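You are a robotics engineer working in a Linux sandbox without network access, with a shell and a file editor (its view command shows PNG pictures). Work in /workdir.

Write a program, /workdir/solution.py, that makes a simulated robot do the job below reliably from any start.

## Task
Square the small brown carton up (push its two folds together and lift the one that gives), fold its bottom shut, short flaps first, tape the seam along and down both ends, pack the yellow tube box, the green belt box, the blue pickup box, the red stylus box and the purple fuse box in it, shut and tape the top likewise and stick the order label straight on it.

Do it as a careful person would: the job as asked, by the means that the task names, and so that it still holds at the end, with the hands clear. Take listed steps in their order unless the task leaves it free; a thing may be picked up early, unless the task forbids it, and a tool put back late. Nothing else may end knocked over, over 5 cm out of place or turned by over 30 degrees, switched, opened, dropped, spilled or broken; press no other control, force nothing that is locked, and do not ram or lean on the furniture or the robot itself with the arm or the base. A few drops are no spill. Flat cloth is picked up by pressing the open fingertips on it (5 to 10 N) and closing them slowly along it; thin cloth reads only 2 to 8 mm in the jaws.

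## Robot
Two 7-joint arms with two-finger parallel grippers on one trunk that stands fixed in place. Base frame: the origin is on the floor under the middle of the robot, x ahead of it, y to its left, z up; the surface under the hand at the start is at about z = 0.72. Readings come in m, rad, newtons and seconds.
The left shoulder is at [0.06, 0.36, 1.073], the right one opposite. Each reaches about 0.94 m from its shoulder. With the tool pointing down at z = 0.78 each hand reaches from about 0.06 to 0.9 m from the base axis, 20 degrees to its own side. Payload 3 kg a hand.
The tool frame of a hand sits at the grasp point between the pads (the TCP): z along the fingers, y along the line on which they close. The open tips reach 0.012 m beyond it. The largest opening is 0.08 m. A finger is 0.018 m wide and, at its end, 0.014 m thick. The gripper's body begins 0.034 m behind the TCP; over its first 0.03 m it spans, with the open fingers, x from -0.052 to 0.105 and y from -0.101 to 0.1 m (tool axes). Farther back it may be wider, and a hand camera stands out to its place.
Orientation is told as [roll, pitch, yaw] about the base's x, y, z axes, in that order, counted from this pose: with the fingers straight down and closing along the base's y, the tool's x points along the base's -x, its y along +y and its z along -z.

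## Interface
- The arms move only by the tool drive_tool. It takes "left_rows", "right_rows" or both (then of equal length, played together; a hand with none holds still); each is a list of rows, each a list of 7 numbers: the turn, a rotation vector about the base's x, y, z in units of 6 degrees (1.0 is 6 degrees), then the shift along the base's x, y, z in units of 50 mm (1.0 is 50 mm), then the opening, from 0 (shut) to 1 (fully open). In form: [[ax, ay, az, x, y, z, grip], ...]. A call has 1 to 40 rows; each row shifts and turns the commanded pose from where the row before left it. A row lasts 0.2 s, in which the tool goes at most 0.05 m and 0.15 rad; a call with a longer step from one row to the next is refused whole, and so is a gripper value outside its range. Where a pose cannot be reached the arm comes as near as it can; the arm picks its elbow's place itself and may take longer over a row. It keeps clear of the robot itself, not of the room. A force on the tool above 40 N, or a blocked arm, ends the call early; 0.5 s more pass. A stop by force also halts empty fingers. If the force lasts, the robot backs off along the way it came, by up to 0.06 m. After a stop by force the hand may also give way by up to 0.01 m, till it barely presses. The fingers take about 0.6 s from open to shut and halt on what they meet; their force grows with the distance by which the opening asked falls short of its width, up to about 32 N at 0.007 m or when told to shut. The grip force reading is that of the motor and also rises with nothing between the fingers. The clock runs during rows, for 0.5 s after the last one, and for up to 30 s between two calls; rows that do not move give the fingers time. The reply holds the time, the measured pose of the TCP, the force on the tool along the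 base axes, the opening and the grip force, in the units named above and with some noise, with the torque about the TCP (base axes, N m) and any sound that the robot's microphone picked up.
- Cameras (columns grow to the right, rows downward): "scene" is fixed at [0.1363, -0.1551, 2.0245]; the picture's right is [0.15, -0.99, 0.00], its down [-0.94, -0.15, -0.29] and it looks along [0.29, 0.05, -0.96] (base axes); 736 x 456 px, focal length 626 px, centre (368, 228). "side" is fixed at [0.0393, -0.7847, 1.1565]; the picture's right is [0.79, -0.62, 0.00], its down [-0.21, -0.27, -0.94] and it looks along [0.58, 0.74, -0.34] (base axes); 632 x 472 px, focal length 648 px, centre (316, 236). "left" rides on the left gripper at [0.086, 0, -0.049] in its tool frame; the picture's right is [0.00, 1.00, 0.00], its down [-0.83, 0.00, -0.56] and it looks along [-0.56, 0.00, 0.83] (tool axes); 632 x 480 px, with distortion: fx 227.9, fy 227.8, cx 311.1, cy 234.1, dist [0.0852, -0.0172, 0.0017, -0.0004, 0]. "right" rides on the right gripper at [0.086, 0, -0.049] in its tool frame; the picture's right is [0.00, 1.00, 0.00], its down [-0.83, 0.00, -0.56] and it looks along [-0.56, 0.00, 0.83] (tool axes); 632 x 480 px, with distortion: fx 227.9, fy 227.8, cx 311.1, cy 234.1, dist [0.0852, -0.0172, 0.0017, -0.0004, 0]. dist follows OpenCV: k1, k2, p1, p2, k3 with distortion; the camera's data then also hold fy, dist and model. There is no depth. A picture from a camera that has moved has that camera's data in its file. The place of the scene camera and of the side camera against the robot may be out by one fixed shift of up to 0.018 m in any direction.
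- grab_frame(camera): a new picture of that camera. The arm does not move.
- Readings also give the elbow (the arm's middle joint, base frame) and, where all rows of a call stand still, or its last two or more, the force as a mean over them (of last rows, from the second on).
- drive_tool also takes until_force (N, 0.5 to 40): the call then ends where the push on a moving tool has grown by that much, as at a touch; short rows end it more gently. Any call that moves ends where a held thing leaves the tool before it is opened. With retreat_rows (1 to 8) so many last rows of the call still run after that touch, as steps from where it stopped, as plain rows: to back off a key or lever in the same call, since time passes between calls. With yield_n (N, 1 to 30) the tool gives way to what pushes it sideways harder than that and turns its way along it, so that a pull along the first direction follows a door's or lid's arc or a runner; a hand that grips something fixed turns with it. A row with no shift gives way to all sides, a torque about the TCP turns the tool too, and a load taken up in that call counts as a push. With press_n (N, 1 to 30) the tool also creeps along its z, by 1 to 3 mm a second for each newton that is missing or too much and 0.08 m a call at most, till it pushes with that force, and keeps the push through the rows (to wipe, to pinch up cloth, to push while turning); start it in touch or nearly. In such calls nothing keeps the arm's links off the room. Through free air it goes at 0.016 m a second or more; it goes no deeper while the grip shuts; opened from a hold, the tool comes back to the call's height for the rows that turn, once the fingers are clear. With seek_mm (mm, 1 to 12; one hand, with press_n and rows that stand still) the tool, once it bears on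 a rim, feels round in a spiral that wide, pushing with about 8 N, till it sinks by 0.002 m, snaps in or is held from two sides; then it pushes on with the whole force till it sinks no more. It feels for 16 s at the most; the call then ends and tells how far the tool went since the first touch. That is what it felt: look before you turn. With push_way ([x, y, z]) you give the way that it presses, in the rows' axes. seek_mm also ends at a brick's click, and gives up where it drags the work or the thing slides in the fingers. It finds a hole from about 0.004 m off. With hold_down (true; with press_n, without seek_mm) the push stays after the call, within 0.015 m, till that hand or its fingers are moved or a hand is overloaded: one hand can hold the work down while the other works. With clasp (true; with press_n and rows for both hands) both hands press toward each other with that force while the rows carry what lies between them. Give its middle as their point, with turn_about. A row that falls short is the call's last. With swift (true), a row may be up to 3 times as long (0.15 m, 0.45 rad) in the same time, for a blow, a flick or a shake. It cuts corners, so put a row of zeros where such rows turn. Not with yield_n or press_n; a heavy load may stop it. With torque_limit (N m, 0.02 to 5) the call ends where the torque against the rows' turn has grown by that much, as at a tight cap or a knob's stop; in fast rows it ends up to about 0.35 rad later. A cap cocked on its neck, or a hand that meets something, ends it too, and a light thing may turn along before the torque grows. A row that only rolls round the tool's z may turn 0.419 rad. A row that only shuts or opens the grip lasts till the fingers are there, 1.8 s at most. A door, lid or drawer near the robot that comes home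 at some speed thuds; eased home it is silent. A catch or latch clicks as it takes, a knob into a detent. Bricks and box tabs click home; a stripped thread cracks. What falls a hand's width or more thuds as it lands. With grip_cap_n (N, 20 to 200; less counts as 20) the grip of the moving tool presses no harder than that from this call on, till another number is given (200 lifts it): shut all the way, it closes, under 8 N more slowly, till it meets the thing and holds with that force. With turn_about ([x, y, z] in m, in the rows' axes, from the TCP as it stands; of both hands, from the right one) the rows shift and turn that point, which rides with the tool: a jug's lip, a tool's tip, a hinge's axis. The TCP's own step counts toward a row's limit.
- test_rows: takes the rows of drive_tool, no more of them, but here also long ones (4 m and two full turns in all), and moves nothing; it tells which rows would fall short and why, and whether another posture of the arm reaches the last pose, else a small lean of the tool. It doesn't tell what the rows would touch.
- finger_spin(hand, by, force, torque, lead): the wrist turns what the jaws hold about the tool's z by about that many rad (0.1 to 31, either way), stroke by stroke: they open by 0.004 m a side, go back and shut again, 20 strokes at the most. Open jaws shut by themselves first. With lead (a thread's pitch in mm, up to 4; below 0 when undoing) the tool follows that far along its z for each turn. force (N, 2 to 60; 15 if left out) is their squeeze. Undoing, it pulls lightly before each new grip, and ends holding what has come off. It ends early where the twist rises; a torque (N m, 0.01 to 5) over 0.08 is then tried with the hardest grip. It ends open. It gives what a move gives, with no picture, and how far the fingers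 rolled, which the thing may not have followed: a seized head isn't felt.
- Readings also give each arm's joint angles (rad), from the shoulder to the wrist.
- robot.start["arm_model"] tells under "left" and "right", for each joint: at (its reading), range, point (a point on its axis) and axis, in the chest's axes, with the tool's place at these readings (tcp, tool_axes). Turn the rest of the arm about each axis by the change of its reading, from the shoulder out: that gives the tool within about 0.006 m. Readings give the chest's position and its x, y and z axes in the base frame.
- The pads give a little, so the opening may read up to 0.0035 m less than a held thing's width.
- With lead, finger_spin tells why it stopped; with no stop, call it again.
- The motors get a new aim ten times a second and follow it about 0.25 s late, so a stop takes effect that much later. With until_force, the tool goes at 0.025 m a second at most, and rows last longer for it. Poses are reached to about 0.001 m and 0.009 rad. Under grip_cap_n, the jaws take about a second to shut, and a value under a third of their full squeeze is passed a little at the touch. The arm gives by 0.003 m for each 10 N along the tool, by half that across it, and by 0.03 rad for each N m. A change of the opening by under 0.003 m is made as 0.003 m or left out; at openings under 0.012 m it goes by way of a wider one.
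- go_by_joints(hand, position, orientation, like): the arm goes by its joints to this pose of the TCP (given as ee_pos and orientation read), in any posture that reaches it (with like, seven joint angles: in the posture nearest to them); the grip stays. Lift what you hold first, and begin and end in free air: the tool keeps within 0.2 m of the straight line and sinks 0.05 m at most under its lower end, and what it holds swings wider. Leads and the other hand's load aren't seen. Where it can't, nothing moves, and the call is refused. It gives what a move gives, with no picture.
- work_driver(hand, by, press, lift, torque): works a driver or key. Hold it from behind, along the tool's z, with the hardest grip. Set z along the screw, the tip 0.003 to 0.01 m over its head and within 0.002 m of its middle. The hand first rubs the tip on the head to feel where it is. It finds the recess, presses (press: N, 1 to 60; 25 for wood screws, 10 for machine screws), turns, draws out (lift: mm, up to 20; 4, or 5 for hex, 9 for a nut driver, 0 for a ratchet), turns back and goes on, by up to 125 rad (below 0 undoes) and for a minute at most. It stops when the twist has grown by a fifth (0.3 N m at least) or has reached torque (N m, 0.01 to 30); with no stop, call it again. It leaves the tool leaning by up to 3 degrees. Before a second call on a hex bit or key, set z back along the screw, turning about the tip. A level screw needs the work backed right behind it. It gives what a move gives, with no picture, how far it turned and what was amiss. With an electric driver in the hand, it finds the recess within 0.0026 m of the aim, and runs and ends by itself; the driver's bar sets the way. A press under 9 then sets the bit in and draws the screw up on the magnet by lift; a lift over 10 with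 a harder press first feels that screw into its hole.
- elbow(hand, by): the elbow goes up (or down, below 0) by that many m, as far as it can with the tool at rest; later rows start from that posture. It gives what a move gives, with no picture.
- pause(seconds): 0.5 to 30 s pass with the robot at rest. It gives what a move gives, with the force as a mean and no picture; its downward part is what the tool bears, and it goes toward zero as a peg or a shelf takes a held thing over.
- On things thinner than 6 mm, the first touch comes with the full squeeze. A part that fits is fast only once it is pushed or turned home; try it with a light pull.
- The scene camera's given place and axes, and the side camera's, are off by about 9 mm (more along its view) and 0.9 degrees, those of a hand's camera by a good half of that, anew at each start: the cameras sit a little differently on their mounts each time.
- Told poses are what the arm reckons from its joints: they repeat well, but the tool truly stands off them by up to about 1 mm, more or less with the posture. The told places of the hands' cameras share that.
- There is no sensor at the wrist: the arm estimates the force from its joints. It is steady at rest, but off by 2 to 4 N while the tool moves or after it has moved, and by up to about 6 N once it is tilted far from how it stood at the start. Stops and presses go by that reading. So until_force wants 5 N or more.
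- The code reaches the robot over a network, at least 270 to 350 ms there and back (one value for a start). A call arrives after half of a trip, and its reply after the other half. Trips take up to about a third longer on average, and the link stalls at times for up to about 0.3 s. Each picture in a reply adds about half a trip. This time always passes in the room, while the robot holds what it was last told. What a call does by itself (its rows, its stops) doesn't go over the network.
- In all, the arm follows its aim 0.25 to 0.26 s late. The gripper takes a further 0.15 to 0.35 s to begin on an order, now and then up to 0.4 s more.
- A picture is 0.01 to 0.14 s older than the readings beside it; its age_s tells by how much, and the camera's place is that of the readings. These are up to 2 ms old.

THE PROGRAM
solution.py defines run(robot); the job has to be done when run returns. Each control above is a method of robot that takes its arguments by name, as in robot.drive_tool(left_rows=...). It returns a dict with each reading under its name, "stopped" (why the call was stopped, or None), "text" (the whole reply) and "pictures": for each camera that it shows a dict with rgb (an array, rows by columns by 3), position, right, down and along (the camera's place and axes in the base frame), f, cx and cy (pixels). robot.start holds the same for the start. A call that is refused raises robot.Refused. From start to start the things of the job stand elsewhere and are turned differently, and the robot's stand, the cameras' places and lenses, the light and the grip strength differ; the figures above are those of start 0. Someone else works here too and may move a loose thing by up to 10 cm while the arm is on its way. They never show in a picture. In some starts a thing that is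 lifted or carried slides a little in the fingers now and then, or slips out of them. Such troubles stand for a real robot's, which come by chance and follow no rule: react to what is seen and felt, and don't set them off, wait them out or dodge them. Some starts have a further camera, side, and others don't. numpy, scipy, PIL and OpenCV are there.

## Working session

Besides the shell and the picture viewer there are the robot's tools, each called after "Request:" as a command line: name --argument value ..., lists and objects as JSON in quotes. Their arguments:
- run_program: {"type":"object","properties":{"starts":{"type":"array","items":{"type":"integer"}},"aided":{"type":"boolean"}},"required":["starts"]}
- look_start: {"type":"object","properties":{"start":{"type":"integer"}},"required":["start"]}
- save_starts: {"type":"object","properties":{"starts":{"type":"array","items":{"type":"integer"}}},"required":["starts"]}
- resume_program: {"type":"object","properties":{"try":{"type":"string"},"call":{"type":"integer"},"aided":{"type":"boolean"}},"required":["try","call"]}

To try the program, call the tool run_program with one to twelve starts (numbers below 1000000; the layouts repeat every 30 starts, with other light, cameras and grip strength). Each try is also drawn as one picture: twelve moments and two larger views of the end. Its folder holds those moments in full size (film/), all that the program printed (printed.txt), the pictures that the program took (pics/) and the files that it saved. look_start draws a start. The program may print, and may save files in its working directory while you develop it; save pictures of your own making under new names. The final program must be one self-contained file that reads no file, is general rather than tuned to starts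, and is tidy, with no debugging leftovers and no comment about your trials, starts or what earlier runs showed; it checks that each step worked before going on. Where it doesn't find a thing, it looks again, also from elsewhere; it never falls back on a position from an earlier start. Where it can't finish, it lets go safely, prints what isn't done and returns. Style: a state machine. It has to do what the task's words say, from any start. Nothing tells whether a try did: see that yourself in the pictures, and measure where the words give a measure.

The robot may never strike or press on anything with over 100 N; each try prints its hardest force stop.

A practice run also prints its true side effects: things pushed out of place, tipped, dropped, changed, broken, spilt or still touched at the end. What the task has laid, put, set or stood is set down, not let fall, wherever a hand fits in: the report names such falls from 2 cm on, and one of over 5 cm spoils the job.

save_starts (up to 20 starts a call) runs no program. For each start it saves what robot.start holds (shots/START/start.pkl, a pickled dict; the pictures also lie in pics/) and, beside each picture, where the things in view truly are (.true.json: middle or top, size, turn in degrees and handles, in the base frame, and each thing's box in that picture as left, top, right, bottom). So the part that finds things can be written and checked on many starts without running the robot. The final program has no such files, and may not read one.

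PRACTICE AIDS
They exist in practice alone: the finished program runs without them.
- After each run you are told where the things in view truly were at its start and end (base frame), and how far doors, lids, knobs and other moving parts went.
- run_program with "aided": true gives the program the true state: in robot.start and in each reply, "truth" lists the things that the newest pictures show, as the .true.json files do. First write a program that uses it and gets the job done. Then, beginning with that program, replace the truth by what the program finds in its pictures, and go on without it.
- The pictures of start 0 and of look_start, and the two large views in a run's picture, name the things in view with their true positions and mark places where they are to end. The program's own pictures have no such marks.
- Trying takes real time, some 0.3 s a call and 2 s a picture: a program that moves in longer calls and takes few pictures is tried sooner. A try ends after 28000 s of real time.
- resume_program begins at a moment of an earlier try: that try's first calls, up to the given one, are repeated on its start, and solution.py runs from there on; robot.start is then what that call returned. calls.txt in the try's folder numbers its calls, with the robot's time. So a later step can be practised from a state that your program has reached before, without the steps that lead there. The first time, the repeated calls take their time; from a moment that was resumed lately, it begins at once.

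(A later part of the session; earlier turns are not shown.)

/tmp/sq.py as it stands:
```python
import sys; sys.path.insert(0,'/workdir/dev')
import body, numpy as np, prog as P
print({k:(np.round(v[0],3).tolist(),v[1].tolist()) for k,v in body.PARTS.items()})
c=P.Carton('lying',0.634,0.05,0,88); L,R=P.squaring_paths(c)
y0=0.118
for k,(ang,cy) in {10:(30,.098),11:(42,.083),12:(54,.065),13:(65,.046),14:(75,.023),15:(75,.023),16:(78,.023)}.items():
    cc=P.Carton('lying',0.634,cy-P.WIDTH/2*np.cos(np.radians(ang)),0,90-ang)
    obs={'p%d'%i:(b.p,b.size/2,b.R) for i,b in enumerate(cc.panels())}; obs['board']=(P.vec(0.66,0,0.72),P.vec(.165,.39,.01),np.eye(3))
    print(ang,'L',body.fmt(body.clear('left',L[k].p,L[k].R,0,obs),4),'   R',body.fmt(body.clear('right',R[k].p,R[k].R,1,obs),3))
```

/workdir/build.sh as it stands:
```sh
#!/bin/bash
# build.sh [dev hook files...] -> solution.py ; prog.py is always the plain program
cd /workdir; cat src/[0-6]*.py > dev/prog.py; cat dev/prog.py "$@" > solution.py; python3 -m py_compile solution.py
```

```bash
cd /workdir && grep " stand " runs/107_start5028/joints.txt | cut -c1-170; for r in 107_start5029 103_start4020 103_start4029 107_start5020; do echo $r; grep " stand " runs/$r/joints.txt | cut -c1-62; done
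```

```text
40 stand [0.34, 0.24, 0.71, 1.94, -0.18, 1.03, 1.14] [0.03, 0.21, -0.25, 1.75, 0.44, 1.53, -2.34] [0.17, 0.26, 1.37] [0.2, -0.38, 1.37]
41 stand [0.79, 0.45, 0.62, 1.82, -1.18, 1.18, 0.48] [0.03, 0.21, -0.25, 1.76, 0.44, 1.52, -2.34] [0.17, 0.19, 1.33] [0.2, -0.38, 1.37]
42 stand [0.8, 0.46, 0.61, 1.82, -1.2, 1.19, 0.49] [0.03, 0.21, -0.25, 1.76, 0.44, 1.52, -2.34] [0.17, 0.18, 1.33] [0.2, -0.38, 1.37]
43 stand [0.8, 0.46, 0.61, 1.82, -1.2, 1.19, 0.49] [0.03, 0.21, -0.25, 1.76, 0.44, 1.52, -2.34] [0.17, 0.18, 1.33] [0.2, -0.38, 1.37]
44 stand [0.8, 0.46, 0.61, 1.82, -1.2, 1.19, 0.49] [0.03, 0.21, -0.25, 1.76, 0.44, 1.52, -2.34] [0.17, 0.18, 1.33] [0.2, -0.38, 1.37]
49 stand [0.32, 0.24, 0.74, 1.95, -0.19, 1.02, 1.14] [0.04, 0.21, -0.25, 1.75, 0.44, 1.53, -2.34] [0.17, 0.27, 1.37] [0.2, -0.38, 1.36]
50 stand [0.78, 0.46, 0.63, 1.82, -1.19, 1.19, 0.48] [0.04, 0.21, -0.25, 1.75, 0.44, 1.53, -2.34] [0.17, 0.18, 1.33] [0.2, -0.38, 1.36]
51 stand [0.78, 0.46, 0.63, 1.82, -1.2, 1.19, 0.49] [0.04, 0.21, -0.25, 1.75, 0.44, 1.53, -2.34] [0.17, 0.18, 1.33] [0.2, -0.38, 1.36]
52 stand [0.78, 0.46, 0.63, 1.82, -1.21, 1.19, 0.49] [0.04, 0.21, -0.25, 1.75, 0.44, 1.53, -2.34] [0.17, 0.18, 1.33] [0.2, -0.38, 1.36]
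53 stand [0.78, 0.46, 0.63, 1.82, -1.21, 1.19, 0.49] [0.04, 0.21, -0.25, 1.75, 0.44, 1.53, -2.34] [0.17, 0.18, 1.33] [0.2, -0.38, 1.36]
58 stand [0.31, 0.24, 0.75, 1.94, -0.2, 1.03, 1.15] [0.04, 0.21, -0.25, 1.75, 0.44, 1.52, -2.34] [0.17, 0.27, 1.36] [0.2, -0.38, 1.37]
59 stand [0.79, 0.46, 0.62, 1.82, -1.18, 1.18, 0.47] [0.04, 0.21, -0.26, 1.75, 0.44, 1.52, -2.34] [0.17, 0.18, 1.33] [0.2, -0.38, 1.37]
60 stand [0.79, 0.46, 0.62, 1.82, -1.19, 1.18, 0.49] [0.04, 0.21, -0.25, 1.75, 0.44, 1.52, -2.34] [0.17, 0.18, 1.33] [0.2, -0.38, 1.37]
61 stand [0.8, 0.46, 0.61, 1.82, -1.19, 1.19, 0.48] [0.04, 0.21, -0.25, 1.75, 0.44, 1.52, -2.34] [0.17, 0.18, 1.33] [0.2, -0.38, 1.37]
62 stand [0.8, 0.46, 0.61, 1.82, -1.19, 1.19, 0.48] [0.04, 0.21, -0.25, 1.75, 0.44, 1.52, -2.34] [0.17, 0.18, 1.33] [0.2, -0.38, 1.37]
67 stand [0.31, 0.24, 0.74, 1.94, -0.19, 1.03, 1.14] [0.04, 0.21, -0.26, 1.75, 0.44, 1.53, -2.34] [0.17, 0.27, 1.36] [0.2, -0.38, 1.37]
68 stand [0.79, 0.46, 0.62, 1.81, -1.18, 1.19, 0.47] [0.04, 0.21, -0.26, 1.75, 0.44, 1.52, -2.34] [0.17, 0.18, 1.33] [0.2, -0.38, 1.37]
69 stand [0.8, 0.46, 0.61, 1.82, -1.2, 1.19, 0.49] [0.04, 0.21, -0.26, 1.75, 0.44, 1.52, -2.34] [0.17, 0.18, 1.33] [0.2, -0.38, 1.37]
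107_start5029
51 stand [0.38, -0.26, 0.4, 2.45, 0.12, 0.94, 0.7] [2.07, -0.4
52 stand [1.0, -0.11, 0.15, 2.49, -1.16, 0.76, 0.45] [2.07, -0
53 stand [1.17, 0.53, 0.08, 2.34, -1.93, 1.52, 1.31] [2.07, -0
54 stand [0.63, -0.11, -0.04, 2.39, -0.02, 0.87, 1.06] [2.07, 
103_start4020
23 stand [0.25, 0.12, 0.66, 2.05, -0.1, 0.99, 0.96] [-0.0, 0.1
24 stand [0.83, 0.25, 0.39, 2.06, -1.16, 0.91, 0.4] [-0.0, 0.1
25 stand [1.09, 0.75, 0.16, 1.92, -1.95, 1.49, 1.08] [-0.0, 0.
26 stand [0.46, 0.23, 0.31, 1.96, -0.09, 0.96, 1.18] [-0.0, 0.
103_start4029
62 stand [0.27, 0.25, 0.69, 1.92, -0.19, 1.04, 1.04] [1.83, -1
63 stand [0.78, 0.36, 0.46, 1.92, -1.19, 0.97, 0.39] [1.83, -1
64 stand [1.09, 0.82, 0.18, 1.78, -1.96, 1.48, 1.01] [1.83, -1
65 stand [0.4, 0.26, 0.37, 1.94, -0.11, 0.97, 1.16] [1.83, -1.
107_start5020
39 stand [-0.07, 0.15, 0.87, 2.06, -0.14, 1.0, 0.87] [0.46, 0.
40 stand [0.68, 0.18, 0.38, 2.15, -1.21, 0.78, 0.36] [0.46, 0.
41 stand [0.94, 0.71, 0.19, 2.0, -2.07, 1.47, 1.13] [0.46, 0.1
42 stand [0.33, 0.23, 0.33, 1.96, -0.09, 0.97, 0.96] [0.45, 0.
```

```bash
cd /workdir && cat > dev/h_o5.py <<'E'

STOP_AT=('stand',None); MAX_TROUBLES=1
_bp=bending_paths
def bending_paths(*a,**k):
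    global STEPWISE
    STEPWISE=('square',); return _bp(*a,**k)
_op=opening_paths
def opening_paths(*a,**k):
    global STEPWISE
    STEPWISE=(); return _op(*a,**k)
E
./build.sh dev/h_log.py dev/h_cmp.py dev/h_o5.py; cat tools/sq.py
```

```text
import re,sys
for r in sys.argv[1:]:
    print('==',r)
    T=open('/workdir/runs/'+r+'/log.txt').read().split('\n')
    on=False
    for i,l in enumerate(T):
        if l.startswith('['):
            on='square' in l
            if on: print(l[:80])
        elif on and ' drive ' in l:
            m=re.findall(r'([lr])\[([^]]*)\]F(\[[^]]*\])',l); c=re.search(r'C\[([^]]*)\]y(\S+)',l); w=re.search(r' [lr]w(\d+)',l)
            e=re.findall(r'[lr]e\[([^]]*)\]',T[i+1])
            print(' '.join(f"{h} {p.split(',',1)[1]} {F}" for h,p,F in m), c and c[1].split(',',1)[1]+' '+c[2], w and w[1], e, 'STOP' if 'stopped' in l else '')
```

Request:
run_program --starts '[5028,5029,4029,5026]' --aided true

```text
start 5028: the program ran to its end; ended at 85 s after 33 calls; force stops 0; side effects: none; picture: runs/108_start5028/film.png
truly, at the start (base frame, m): small brown carton middle [0.485, -0.082, 0.732], turned -90.0 degrees; yellow tube box middle [0.635, 0.105, 0.747], turned -90.0 degrees; small brown carton inside top [0.448, -0.083, 0.801], turned -90.0 degrees; green belt box middle [0.555, 0.105, 0.741], turned -90.0 degrees; blue pickup box middle [0.4, 0.169, 0.747], turned -16.0 degrees; red stylus box middle [0.719, 0.081, 0.733], turned -126.0 degrees; purple fuse box middle [0.384, 0.066, 0.741], turned -66.0 degrees; order label middle [0.573, -0.408, 0.805], turned -90.0 degrees; small brown carton back top flap middle [0.563, -0.217, 0.74], turned to 0.0 degrees (shut 90.0, open 0.0); small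 brown carton back wall middle [0.485, -0.217, 0.74], turned to 178.0 degrees (shut 90.0, open 0.0); carton leaflet middle [0.783, -0.2, 0.853], turned -90.0 degrees; packing job board middle [0.51, -0.2, 0.725], turned -90.0 degrees; label feeder middle [0.611, -0.408, 0.767], turned -90.0 degrees; small brown carton front top flap middle [0.563, -0.082, 0.732], turned to 0.0 degrees (shut 90.0, open 0.0); small brown carton back bottom flap middle [0.407, -0.217, 0.74], turned to 0.0 degrees (shut 90.0, open 0.0); small brown carton left top flap middle [0.559, -0.05, 0.738], turned to 0.0 degrees (shut 90.0, open 0.0)
truly, at the end (base frame, m): small brown carton middle [0.488, -0.171, 0.732], turned -90.0 degrees; yellow tube box middle [0.635, 0.105, 0.747], turned -90.0 degrees; small brown carton inside top [0.45, -0.171, 0.801], turned -90.0 degrees; green belt box middle [0.555, 0.105, 0.741], turned -90.0 degrees; blue pickup box middle [0.4, 0.169, 0.747], turned -16.0 degrees; red stylus box middle [0.719, 0.081, 0.733], turned -126.0 degrees; purple fuse box middle [0.384, 0.066, 0.741], turned -66.0 degrees; order label middle [0.573, -0.408, 0.805], turned -90.0 degrees; small brown carton back wall middle [0.488, -0.175, 0.87], turned to 91.9 degrees (shut 90.0, open 0.0); small brown carton back bottom flap middle [0.41, -0.175, 0.87], turned to 0.0 degrees (shut 90.0, open 0.0); small brown carton back top flap middle [0.565, -0.176, 0.87], turned to 0.0 degrees (shut 90.0, open 0.0); small brown carton left wall middle [0.488, -0.071, 0.801], turned to 88.1 degrees (shut 90.0, open 0.0); small brown carton right wall middle [0.487, -0.275, 0.801], turned to 88.1 degrees (shut 90.0, open 0.0); small brown carton left bottom flap middle [0.414, -0.071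, 0.801], turned to 0.0 degrees (shut 90.0, open 0.0); small brown carton left top flap middle [0.562, -0.072, 0.801], turned to 0.0 degrees (shut 90.0, open 0.0); small brown carton right bottom flap middle [0.413, -0.275, 0.801], turned to -0.0 degrees (shut 90.0, open 0.0)
truly, parts that move: small brown carton back top flap turns from 90 (shut) to 0 (open) degrees: 0 at the start, 0 to 0 on the way, 0 at the end; small brown carton back wall turns from 90 (shut) to 0 (open) degrees: 178 at the start, 45.7 to 178 on the way, 91.9 at the end; small brown carton front top flap turns from 90 (shut) to 0 (open) degrees: 0 at the start, 0 to 0 on the way, 0 at the end; small brown carton back bottom flap turns from 90 (shut) to 0 (open) degrees: 0 at the start, 0 to 0 on the way, 0 at the end; small brown carton left top flap turns from 90 (shut) to 0 (open) degrees: 0 at the start, 0 to 0 on the way, 0 at the end; small brown carton left bottom flap turns from 90 (shut) to 0 (open) degrees: 0 at the start, 0 to 0 on the way, 0 at the end; small brown carton left wall turns from 90 (shut) to 0 (open) degrees: 2 at the start, 2 to 134.3 on the way, 88.1 at the end; small brown carton front bottom flap turns from 90 (shut) to 0 (open) degrees: 0 at the start, 0 to 0.4 on the way, 0.4 at the end

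start 5029: the program ran to its end; ended at 120 s after 52 calls; force stops 0; side effects: none; picture: runs/108_start5029/film.png
truly, at the start (base frame, m): small brown carton middle [0.485, 0.068, 0.732], turned -90.0 degrees; yellow tube box middle [0.635, 0.255, 0.747], turned -90.0 degrees; small brown carton inside top [0.448, 0.067, 0.801], turned -90.0 degrees; green belt box middle [0.716, 0.251, 0.731], turned 174.0 degrees; blue pickup box middle [0.39, 0.348, 0.745], turned 95.0 degrees; red stylus box middle [0.64, -0.009, 0.743], turned 28.0 degrees; purple fuse box middle [0.383, 0.217, 0.741], turned 101.0 degrees; order label middle [0.573, -0.258, 0.805], turned -90.0 degrees; small brown carton back bottom flap middle [0.407, -0.067, 0.74], turned to 0.0 degrees (shut 90.0, open 0.0); small brown carton back wall middle [0.485, -0.067, 0.74], turned to 178.0 degrees (shut 90.0, open 0.0); small brown carton right bottom flap middle [0.411, -0.1, 0.734], turned to -0.0 degrees (shut 90.0, open 0.0); small brown carton right wall middle [0.485, -0.1, 0.734], turned to 2.0 degrees (shut 90.0, open 0.0); small brown carton front bottom flap middle [0.407, 0.068, 0.732], turned to 0.0 degrees (shut 90.0, open 0.0); packing job board middle [0.51, -0.05, 0.725], turned -90.0 degrees; small brown carton left bottom flap middle [0.411, 0.1, 0.738], turned to 0.0 degrees (shut 90.0, open 0.0); small brown carton back top flap middle [0.563, -0.067, 0.74], turned to 0.0 degrees (shut 90.0, open 0.0)
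truly, at the end (base frame, m): yellow tube box middle [0.635, 0.255, 0.747], turned -90.0 degrees; small brown carton inside top [0.449, -0.022, 0.801], turned -91.0 degrees; green belt box middle [0.716, 0.251, 0.731], turned 174.0 degrees; blue pickup box middle [0.39, 0.348, 0.745], turned 94.0 degrees; red stylus box middle [0.535, 0.251, 0.743], turned -90.0 degrees; purple fuse box middle [0.383, 0.217, 0.741], turned 101.0 degrees; order label middle [0.573, -0.258, 0.805], turned -90.0 degrees; small brown carton back wall middle [0.486, -0.03, 0.87], turned to 93.3 degrees (shut 90.0, open 0.0); small brown carton back bottom flap middle [0.409, -0.029, 0.87], turned to 0.0 degrees (shut 90.0, open 0.0); small brown carton back top flap middle [0.564, -0.031, 0.87], turned to 0.0 degrees (shut 90.0, open 0.0); small brown carton left wall middle [0.487, 0.076, 0.801], turned to 86.7 degrees (shut 90.0, open 0.0); small brown carton right wall middle [0.485, -0.128, 0.801], turned to 86.7 degrees (shut 90.0, open 0.0); small brown carton left bottom flap middle [0.414, 0.077, 0.801], turned to 0.0 degrees (shut 90.0, open 0.0); small brown carton left top flap middle [0.561, 0.075, 0.801], turned to 0.0 degrees (shut 90.0, open 0.0); small brown carton right bottom flap middle [0.412, -0.127, 0.801], turned to 0.0 degrees (shut 90.0, open 0.0); small brown carton right top flap middle [0.559, -0.129, 0.801], turned to -0.0 degrees (shut 90.0, open 0.0)
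truly, parts that move: small brown carton back bottom flap turns from 90 (shut) to 0 (open) degrees: 0 at the start, 0 to 0 on the way, 0 at the end; small brown carton back wall turns from 90 (shut) to 0 (open) degrees: 178 at the start, 46.5 to 178 on the way, 93.3 at the end; small brown carton right bottom flap turns from 90 (shut) to 0 (open) degrees: -0 at the start, -0 to -0 on the way, 0 at the end; small brown carton right wall turns from 90 (shut) to 0 (open) degrees: 2 at the start, 2 to 133.5 on the way, 86.7 at the end; small brown carton front bottom flap turns from 90 (shut) to 0 (open) degrees: 0 at the start, 0 to 0.1 on the way, 0.1 at the end; small brown carton left bottom flap turns from 90 (shut) to 0 (open) degrees: 0 at the start, 0 to 0 on the way, 0 at the end; small brown carton back top flap turns from 90 (shut) to 0 (open) degrees: 0 at the start, 0 to 0 on the way, 0 at the end; small brown carton left wall turns from 90 (shut) to 0 (open) degrees: 2 at the start, 2 to 133.5 on the way, 86.7 at the end

start 4029: the program ran to its end; ended at 153 s after 62 calls; force stops 0; side effects: none; picture: runs/108_start4029/film.png
truly, at the start (base frame, m): small brown carton middle [0.535, -0.082, 0.732], turned -90.0 degrees; yellow tube box middle [0.685, 0.105, 0.747], turned -90.0 degrees; small brown carton inside top [0.498, -0.083, 0.801], turned -90.0 degrees; green belt box middle [0.767, 0.079, 0.736], turned 135.0 degrees; blue pickup box middle [0.504, 0.203, 0.744], turned -12.0 degrees; red stylus box middle [0.691, -0.089, 0.743], turned -75.0 degrees; purple fuse box middle [0.44, 0.105, 0.741], turned -90.0 degrees; order label middle [0.623, -0.408, 0.805], turned -90.0 degrees; small brown carton back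 wall middle [0.535, -0.217, 0.74], turned to 178.0 degrees (shut 90.0, open 0.0); small brown carton back bottom flap middle [0.457, -0.217, 0.74], turned to 0.0 degrees (shut 90.0, open 0.0); small brown carton right wall middle [0.535, -0.25, 0.734], turned to 2.0 degrees (shut 90.0, open 0.0); small brown carton right bottom flap middle [0.461, -0.25, 0.734], turned to -0.0 degrees (shut 90.0, open 0.0); small brown carton back top flap middle [0.613, -0.217, 0.74], turned to 0.0 degrees (shut 90.0, open 0.0); packing job board middle [0.56, -0.2, 0.725], turned -90.0 degrees; small brown carton right top flap middle [0.609, -0.25, 0.734], turned to -0.0 degrees (shut 90.0, open 0.0); small brown carton front bottom flap middle [0.457, -0.082, 0.732], turned to 0.0 degrees (shut 90.0, open 0.0)
truly, at the end (base frame, m): yellow tube box middle [0.685, 0.105, 0.747], turned -90.0 degrees; small brown carton inside top [0.499, -0.175, 0.801], turned -90.0 degrees; green belt box middle [0.585, 0.1, 0.741], turned 91.0 degrees; blue pickup box middle [0.504, 0.203, 0.744], turned -11.0 degrees; red stylus box middle [0.676, 0.257, 0.733], turned 0.0 degrees; purple fuse box middle [0.44, 0.105, 0.741], turned -90.0 degrees; order label middle [0.623, -0.408, 0.805], turned -90.0 degrees; small brown carton back wall middle [0.536, -0.18, 0.87], turned to 92.3 degrees (shut 90.0, open 0.0); small brown carton back bottom flap middle [0.459, -0.18, 0.87], turned to 0.0 degrees (shut 90.0, open 0.0); small brown carton back top flap middle [0.614, -0.18, 0.87], turned to 0.0 degrees (shut 90.0, open 0.0); small brown carton left wall middle [0.537, -0.075, 0.801], turned to 87.7 degrees (shut 90.0, open 0.0); small brown carton right wall middle [0.536, -0.279, 0.801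], turned to 87.7 degrees (shut 90.0, open 0.0); small brown carton left bottom flap middle [0.463, -0.075, 0.801], turned to 0.0 degrees (shut 90.0, open 0.0); small brown carton left top flap middle [0.61, -0.076, 0.801], turned to 0.0 degrees (shut 90.0, open 0.0); small brown carton right bottom flap middle [0.463, -0.279, 0.801], turned to 0.0 degrees (shut 90.0, open 0.0); small brown carton right top flap middle [0.61, -0.279, 0.801], turned to 0.0 degrees (shut 90.0, open 0.0)
truly, parts that move: small brown carton back wall turns from 90 (shut) to 0 (open) degrees: 178 at the start, 45.8 to 178 on the way, 92.3 at the end; small brown carton back bottom flap turns from 90 (shut) to 0 (open) degrees: 0 at the start, 0 to 0 on the way, 0 at the end; small brown carton right wall turns from 90 (shut) to 0 (open) degrees: 2 at the start, 2 to 134.2 on the way, 87.7 at the end; small brown carton right bottom flap turns from 90 (shut) to 0 (open) degrees: -0 at the start, -0 to -0 on the way, 0 at the end; small brown carton back top flap turns from 90 (shut) to 0 (open) degrees: 0 at the start, 0 to 0 on the way, 0 at the end; small brown carton right top flap turns from 90 (shut) to 0 (open) degrees: -0 at the start, -0 to -0 on the way, 0 at the end; small brown carton front bottom flap turns from 90 (shut) to 0 (open) degrees: 0 at the start, 0 to 0.1 on the way, 0.1 at the end; small brown carton left bottom flap turns from 90 (shut) to 0 (open) degrees: 0 at the start, 0 to 0 on the way, 0 at the end

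start 5026: the program ran to its end; ended at 115 s after 53 calls; force stops 0; side effects: none; picture: runs/108_start5026/film.png
truly, at the start (base frame, m): small brown carton middle [0.585, 0.118, 0.732], turned -90.0 degrees; yellow tube box middle [0.735, 0.305, 0.747], turned -90.0 degrees; small brown carton inside top [0.548, 0.117, 0.801], turned -90.0 degrees; green belt box middle [0.813, 0.267, 0.736], turned -33.0 degrees; blue pickup box middle [0.455, 0.404, 0.743], turned 2.0 degrees; red stylus box middle [0.57, 0.27, 0.743], turned -90.0 degrees; purple fuse box middle [0.518, 0.29, 0.741], turned 93.0 degrees; order label middle [0.673, -0.208, 0.805], turned -90.0 degrees; small brown carton back bottom flap middle [0.507, -0.017, 0.74], turned to 0.0 degrees (shut 90.0, open 0.0); small brown carton right bottom flap middle [0.511, -0.05, 0.734], turned to -0.0 degrees (shut 90.0, open 0.0); small brown carton back wall middle [0.585, -0.017, 0.74], turned to 178.0 degrees (shut 90.0, open 0.0); packing job board middle [0.61, 0.0, 0.725], turned -90.0 degrees; small brown carton left wall middle [0.585, 0.15, 0.738], turned to 2.0 degrees (shut 90.0, open 0.0); small brown carton back top flap middle [0.663, -0.017, 0.74], turned to 0.0 degrees (shut 90.0, open 0.0); small brown carton left bottom flap middle [0.511, 0.15, 0.738], turned to 0.0 degrees (shut 90.0, open 0.0); small brown carton front bottom flap middle [0.507, 0.118, 0.732], turned to 0.0 degrees (shut 90.0, open 0.0)
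truly, at the end (base frame, m): small brown carton middle [0.587, 0.03, 0.732], turned -90.0 degrees; yellow tube box middle [0.735, 0.305, 0.747], turned -90.0 degrees; small brown carton inside top [0.55, 0.03, 0.801], turned -90.0 degrees; green belt box middle [0.723, 0.459, 0.731], turned -90.0 degrees; blue pickup box middle [0.455, 0.404, 0.743], turned 1.0 degrees; red stylus box middle [0.57, 0.27, 0.743], turned -90.0 degrees; purple fuse box middle [0.518, 0.29, 0.741], turned 93.0 degrees; order label middle [0.673, -0.208, 0.805], turned -90.0 degrees; small brown carton back wall middle [0.587, 0.022, 0.87], turned to 93.3 degrees (shut 90.0, open 0.0); small brown carton back bottom flap middle [0.509, 0.022, 0.87], turned to 0.0 degrees (shut 90.0, open 0.0); small brown carton back top flap middle [0.664, 0.022, 0.87], turned to 0.0 degrees (shut 90.0, open 0.0); small brown carton left wall middle [0.587, 0.128, 0.801], turned to 86.7 degrees (shut 90.0, open 0.0); small brown carton right wall middle [0.587, -0.076, 0.801], turned to 86.7 degrees (shut 90.0, open 0.0); small brown carton left bottom flap middle [0.513, 0.128, 0.801], turned to 0.0 degrees (shut 90.0, open 0.0); small brown carton left top flap middle [0.661, 0.127, 0.801], turned to 0.0 degrees (shut 90.0, open 0.0); small brown carton right bottom flap middle [0.513, -0.076, 0.801], turned to 0.0 degrees (shut 90.0, open 0.0)
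truly, parts that move: small brown carton back bottom flap turns from 90 (shut) to 0 (open) degrees: 0 at the start, 0 to 0 on the way, 0 at the end; small brown carton right bottom flap turns from 90 (shut) to 0 (open) degrees: -0 at the start, -0 to -0 on the way, 0 at the end; small brown carton back wall turns from 90 (shut) to 0 (open) degrees: 178 at the start, 46.6 to 178 on the way, 93.3 at the end; small brown carton left wall turns from 90 (shut) to 0 (open) degrees: 2 at the start, 2 to 133.4 on the way, 86.7 at the end; small brown carton back top flap turns from 90 (shut) to 0 (open) degrees: 0 at the start, 0 to 0 on the way, 0 at the end; small brown carton left bottom flap turns from 90 (shut) to 0 (open) degrees: 0 at the start, 0 to 0 on the way, 0 at the end; small brown carton front bottom flap turns from 90 (shut) to 0 (open) degrees: 0 at the start, 0 to 0.1 on the way, 0.1 at the end; small brown carton left top flap turns from 90 (shut) to 0 (open) degrees: 0 at the start, 0 to 0 on the way, 0 at the end
```

```bash
cd /workdir && for r in 108_start5028 108_start5029 108_start4029 108_start5026; do python3 tools/sq.py $r | sed -n '1p;6,13p' | cut -c1-150; done
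```

```text
== 108_start5028
l -0.0585,0.7479 [2,11,0] r -0.283,0.8786 [1,-5,6] -0.173,0.738 -91t4 73 ['2.3,5.3,-0.5', '0.2,-0.8,1.6'] 
r -0.2796,0.8769 [-8,-12,26] -0.174,0.737 -90t3 73 ['1.2,-1.0,6.8'] 
l -0.0582,0.7491 [1,1,1] r -0.2762,0.875 [0,-7,15] -0.173,0.732 -90t0 72 ['0.8,-0.4,0.7', '1.8,-0.9,4.3'] 
l -0.0507,0.7493 [0,0,2] r -0.2714,0.8765 [-1,-8,18] -0.173,0.732 -90t0 74 ['0.6,0.1,0.9', '1.7,-0.7,5.5'] 
l -0.0417,0.7582 [0,-1,2] r -0.2627,0.8788 [0,-7,18] -0.173,0.732 -90t0 77 ['0.3,0.1,-0.2', '1.6,-1.2,5.7'] 
l -0.0283,0.7887 [0,0,0] r -0.2301,0.882 [1,-4,17] -0.173,0.732 -90t0 91 ['0.7,0.5,0.3', '1.7,1.0,5.5'] 
l -0.0034,0.8382 [1,1,1] r -0.2059,0.8797 [1,0,14] -0.173,0.732 -90t0 102 ['-0.2,0.4,-0.2', '1.8,1.8,5.1'] 
l 0.0147,0.909 [0,1,1] r -0.1828,0.873 [3,3,12] -0.173,0.732 -90t0 112 ['1.3,-1.5,0.6', '0.9,2.4,4.3'] 
== 108_start5029
l 0.0893,0.7478 [-1,9,-2] r -0.1338,0.8795 [-1,-5,7] -0.025,0.738 -90t4 73 ['1.6,3.1,-0.6', '-0.1,-1.6,2.5'] 
r -0.1314,0.8773 [-3,-10,16] -0.026,0.737 -90t3 73 ['-0.0,-2.8,7.2'] 
l 0.0916,0.7486 [0,1,-2] r -0.1279,0.8743 [-2,-6,10] -0.023,0.732 -90t0 70 ['0.2,-0.6,0.2', '-0.4,-2.7,3.6'] 
l 0.0981,0.7478 [0,-1,-1] r -0.1231,0.8757 [-1,-8,14] -0.023,0.732 -90t0 72 ['0.2,-1.1,-0.6', '-0.2,-2.4,4.7'] 
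l 0.1072,0.7576 [0,0,-2] r -0.1137,0.8784 [-2,-7,13] -0.023,0.732 -90t0 76 ['0.1,-1.0,-0.8', '-0.2,-2.2,5.3'] 
l 0.12,0.7873 [0,-1,-2] r -0.0824,0.8822 [-1,-2,15] -0.022,0.732 -90t0 90 ['0.0,-1.2,-1.1', '-0.3,-1.4,5.7'] 
l 0.1453,0.8375 [0,-1,-2] r -0.0577,0.8802 [2,0,12] -0.022,0.732 -90t0 100 ['-0.5,-0.9,-0.9', '-0.1,-0.0,5.6'] 
l 0.1653,0.9074 [0,0,-2] r -0.0333,0.8736 [0,2,11] -0.023,0.732 -90t0 111 ['0.2,-0.9,-1.0', '-0.5,1.9,4.9'] 
== 108_start4029
l -0.0619,0.7487 [1,8,0] r -0.2844,0.8804 [0,-4,5] -0.177,0.739 -90t4 75 ['0.6,2.3,0.3', '-0.1,-1.8,3.4'] 
r -0.2817,0.878 [-3,-8,16] -0.177,0.737 -90t3 74 ['0.1,-2.6,7.9'] 
l -0.0597,0.7497 [1,1,0] r -0.2777,0.8754 [0,-6,8] -0.175,0.732 -90t0 72 ['-0.9,-1.5,1.3', '0.2,-2.0,4.7'] 
l -0.0525,0.75 [0,1,0] r -0.2738,0.8766 [0,-5,11] -0.174,0.732 -90t0 73 ['-0.5,-1.3,1.6', '0.3,-2.6,5.6'] 
l -0.0429,0.7592 [0,1,0] r -0.2638,0.8792 [-1,-4,11] -0.174,0.732 -90t0 78 ['-0.9,-0.7,0.8', '0.2,-1.8,6.1'] 
l -0.0312,0.7893 [1,1,-1] r -0.2319,0.8826 [1,-3,9] -0.174,0.732 -90t0 91 ['-1.0,-2.0,0.9', '0.2,-0.4,6.1'] 
l -0.0052,0.8389 [1,1,-1] r -0.2078,0.8803 [2,0,10] -0.174,0.732 -90t0 101 ['-0.6,-1.0,0.5', '0.3,0.4,5.7'] 
l 0.0142,0.9094 [1,2,0] r -0.1847,0.8739 [2,1,7] -0.174,0.732 -90t0 112 ['-0.6,-1.6,1.0', '-0.2,1.0,5.2'] 
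== 108_start5026
l 0.1393,0.7473 [1,8,0] r -0.0838,0.8796 [-1,-3,3] 0.025,0.737 -90t3 73 ['0.8,3.5,-1.1', '1.7,-1.2,2.6'] 
r -0.0807,0.8774 [-4,-6,12] 0.024,0.737 -90t3 73 ['1.8,-1.7,7.3'] 
l 0.1409,0.7481 [1,2,0] r -0.0776,0.8749 [-1,-5,9] 0.027,0.732 -90t0 71 ['-0.1,-0.9,-0.3', '1.4,-2.0,4.2'] 
l 0.1479,0.748 [2,0,1] r -0.0735,0.8762 [-2,-5,10] 0.027,0.732 -90t0 73 ['-0.6,-0.9,-0.4', '1.5,-2.4,5.2'] 
l 0.1574,0.7576 [1,1,-1] r -0.0635,0.8788 [-2,-5,10] 0.027,0.732 -90t0 77 ['-0.3,-0.4,-0.8', '1.6,-1.6,5.7'] 
l 0.1698,0.7881 [1,2,0] r -0.032,0.8823 [-1,-3,10] 0.027,0.732 -90t0 90 ['-0.7,-1.0,-0.3', '1.6,-0.6,5.8'] 
l 0.1945,0.8376 [1,1,0] r -0.0076,0.8802 [2,-1,9] 0.027,0.732 -90t0 101 ['-0.9,-1.3,-0.8', '1.4,0.5,5.6'] 
l 0.2148,0.9072 [3,0,-1] r 0.0158,0.8741 [1,2,8] 0.027,0.732 -90t0 111 ['-0.7,-1.0,-1.2', '1.5,1.4,5.4'] 
```

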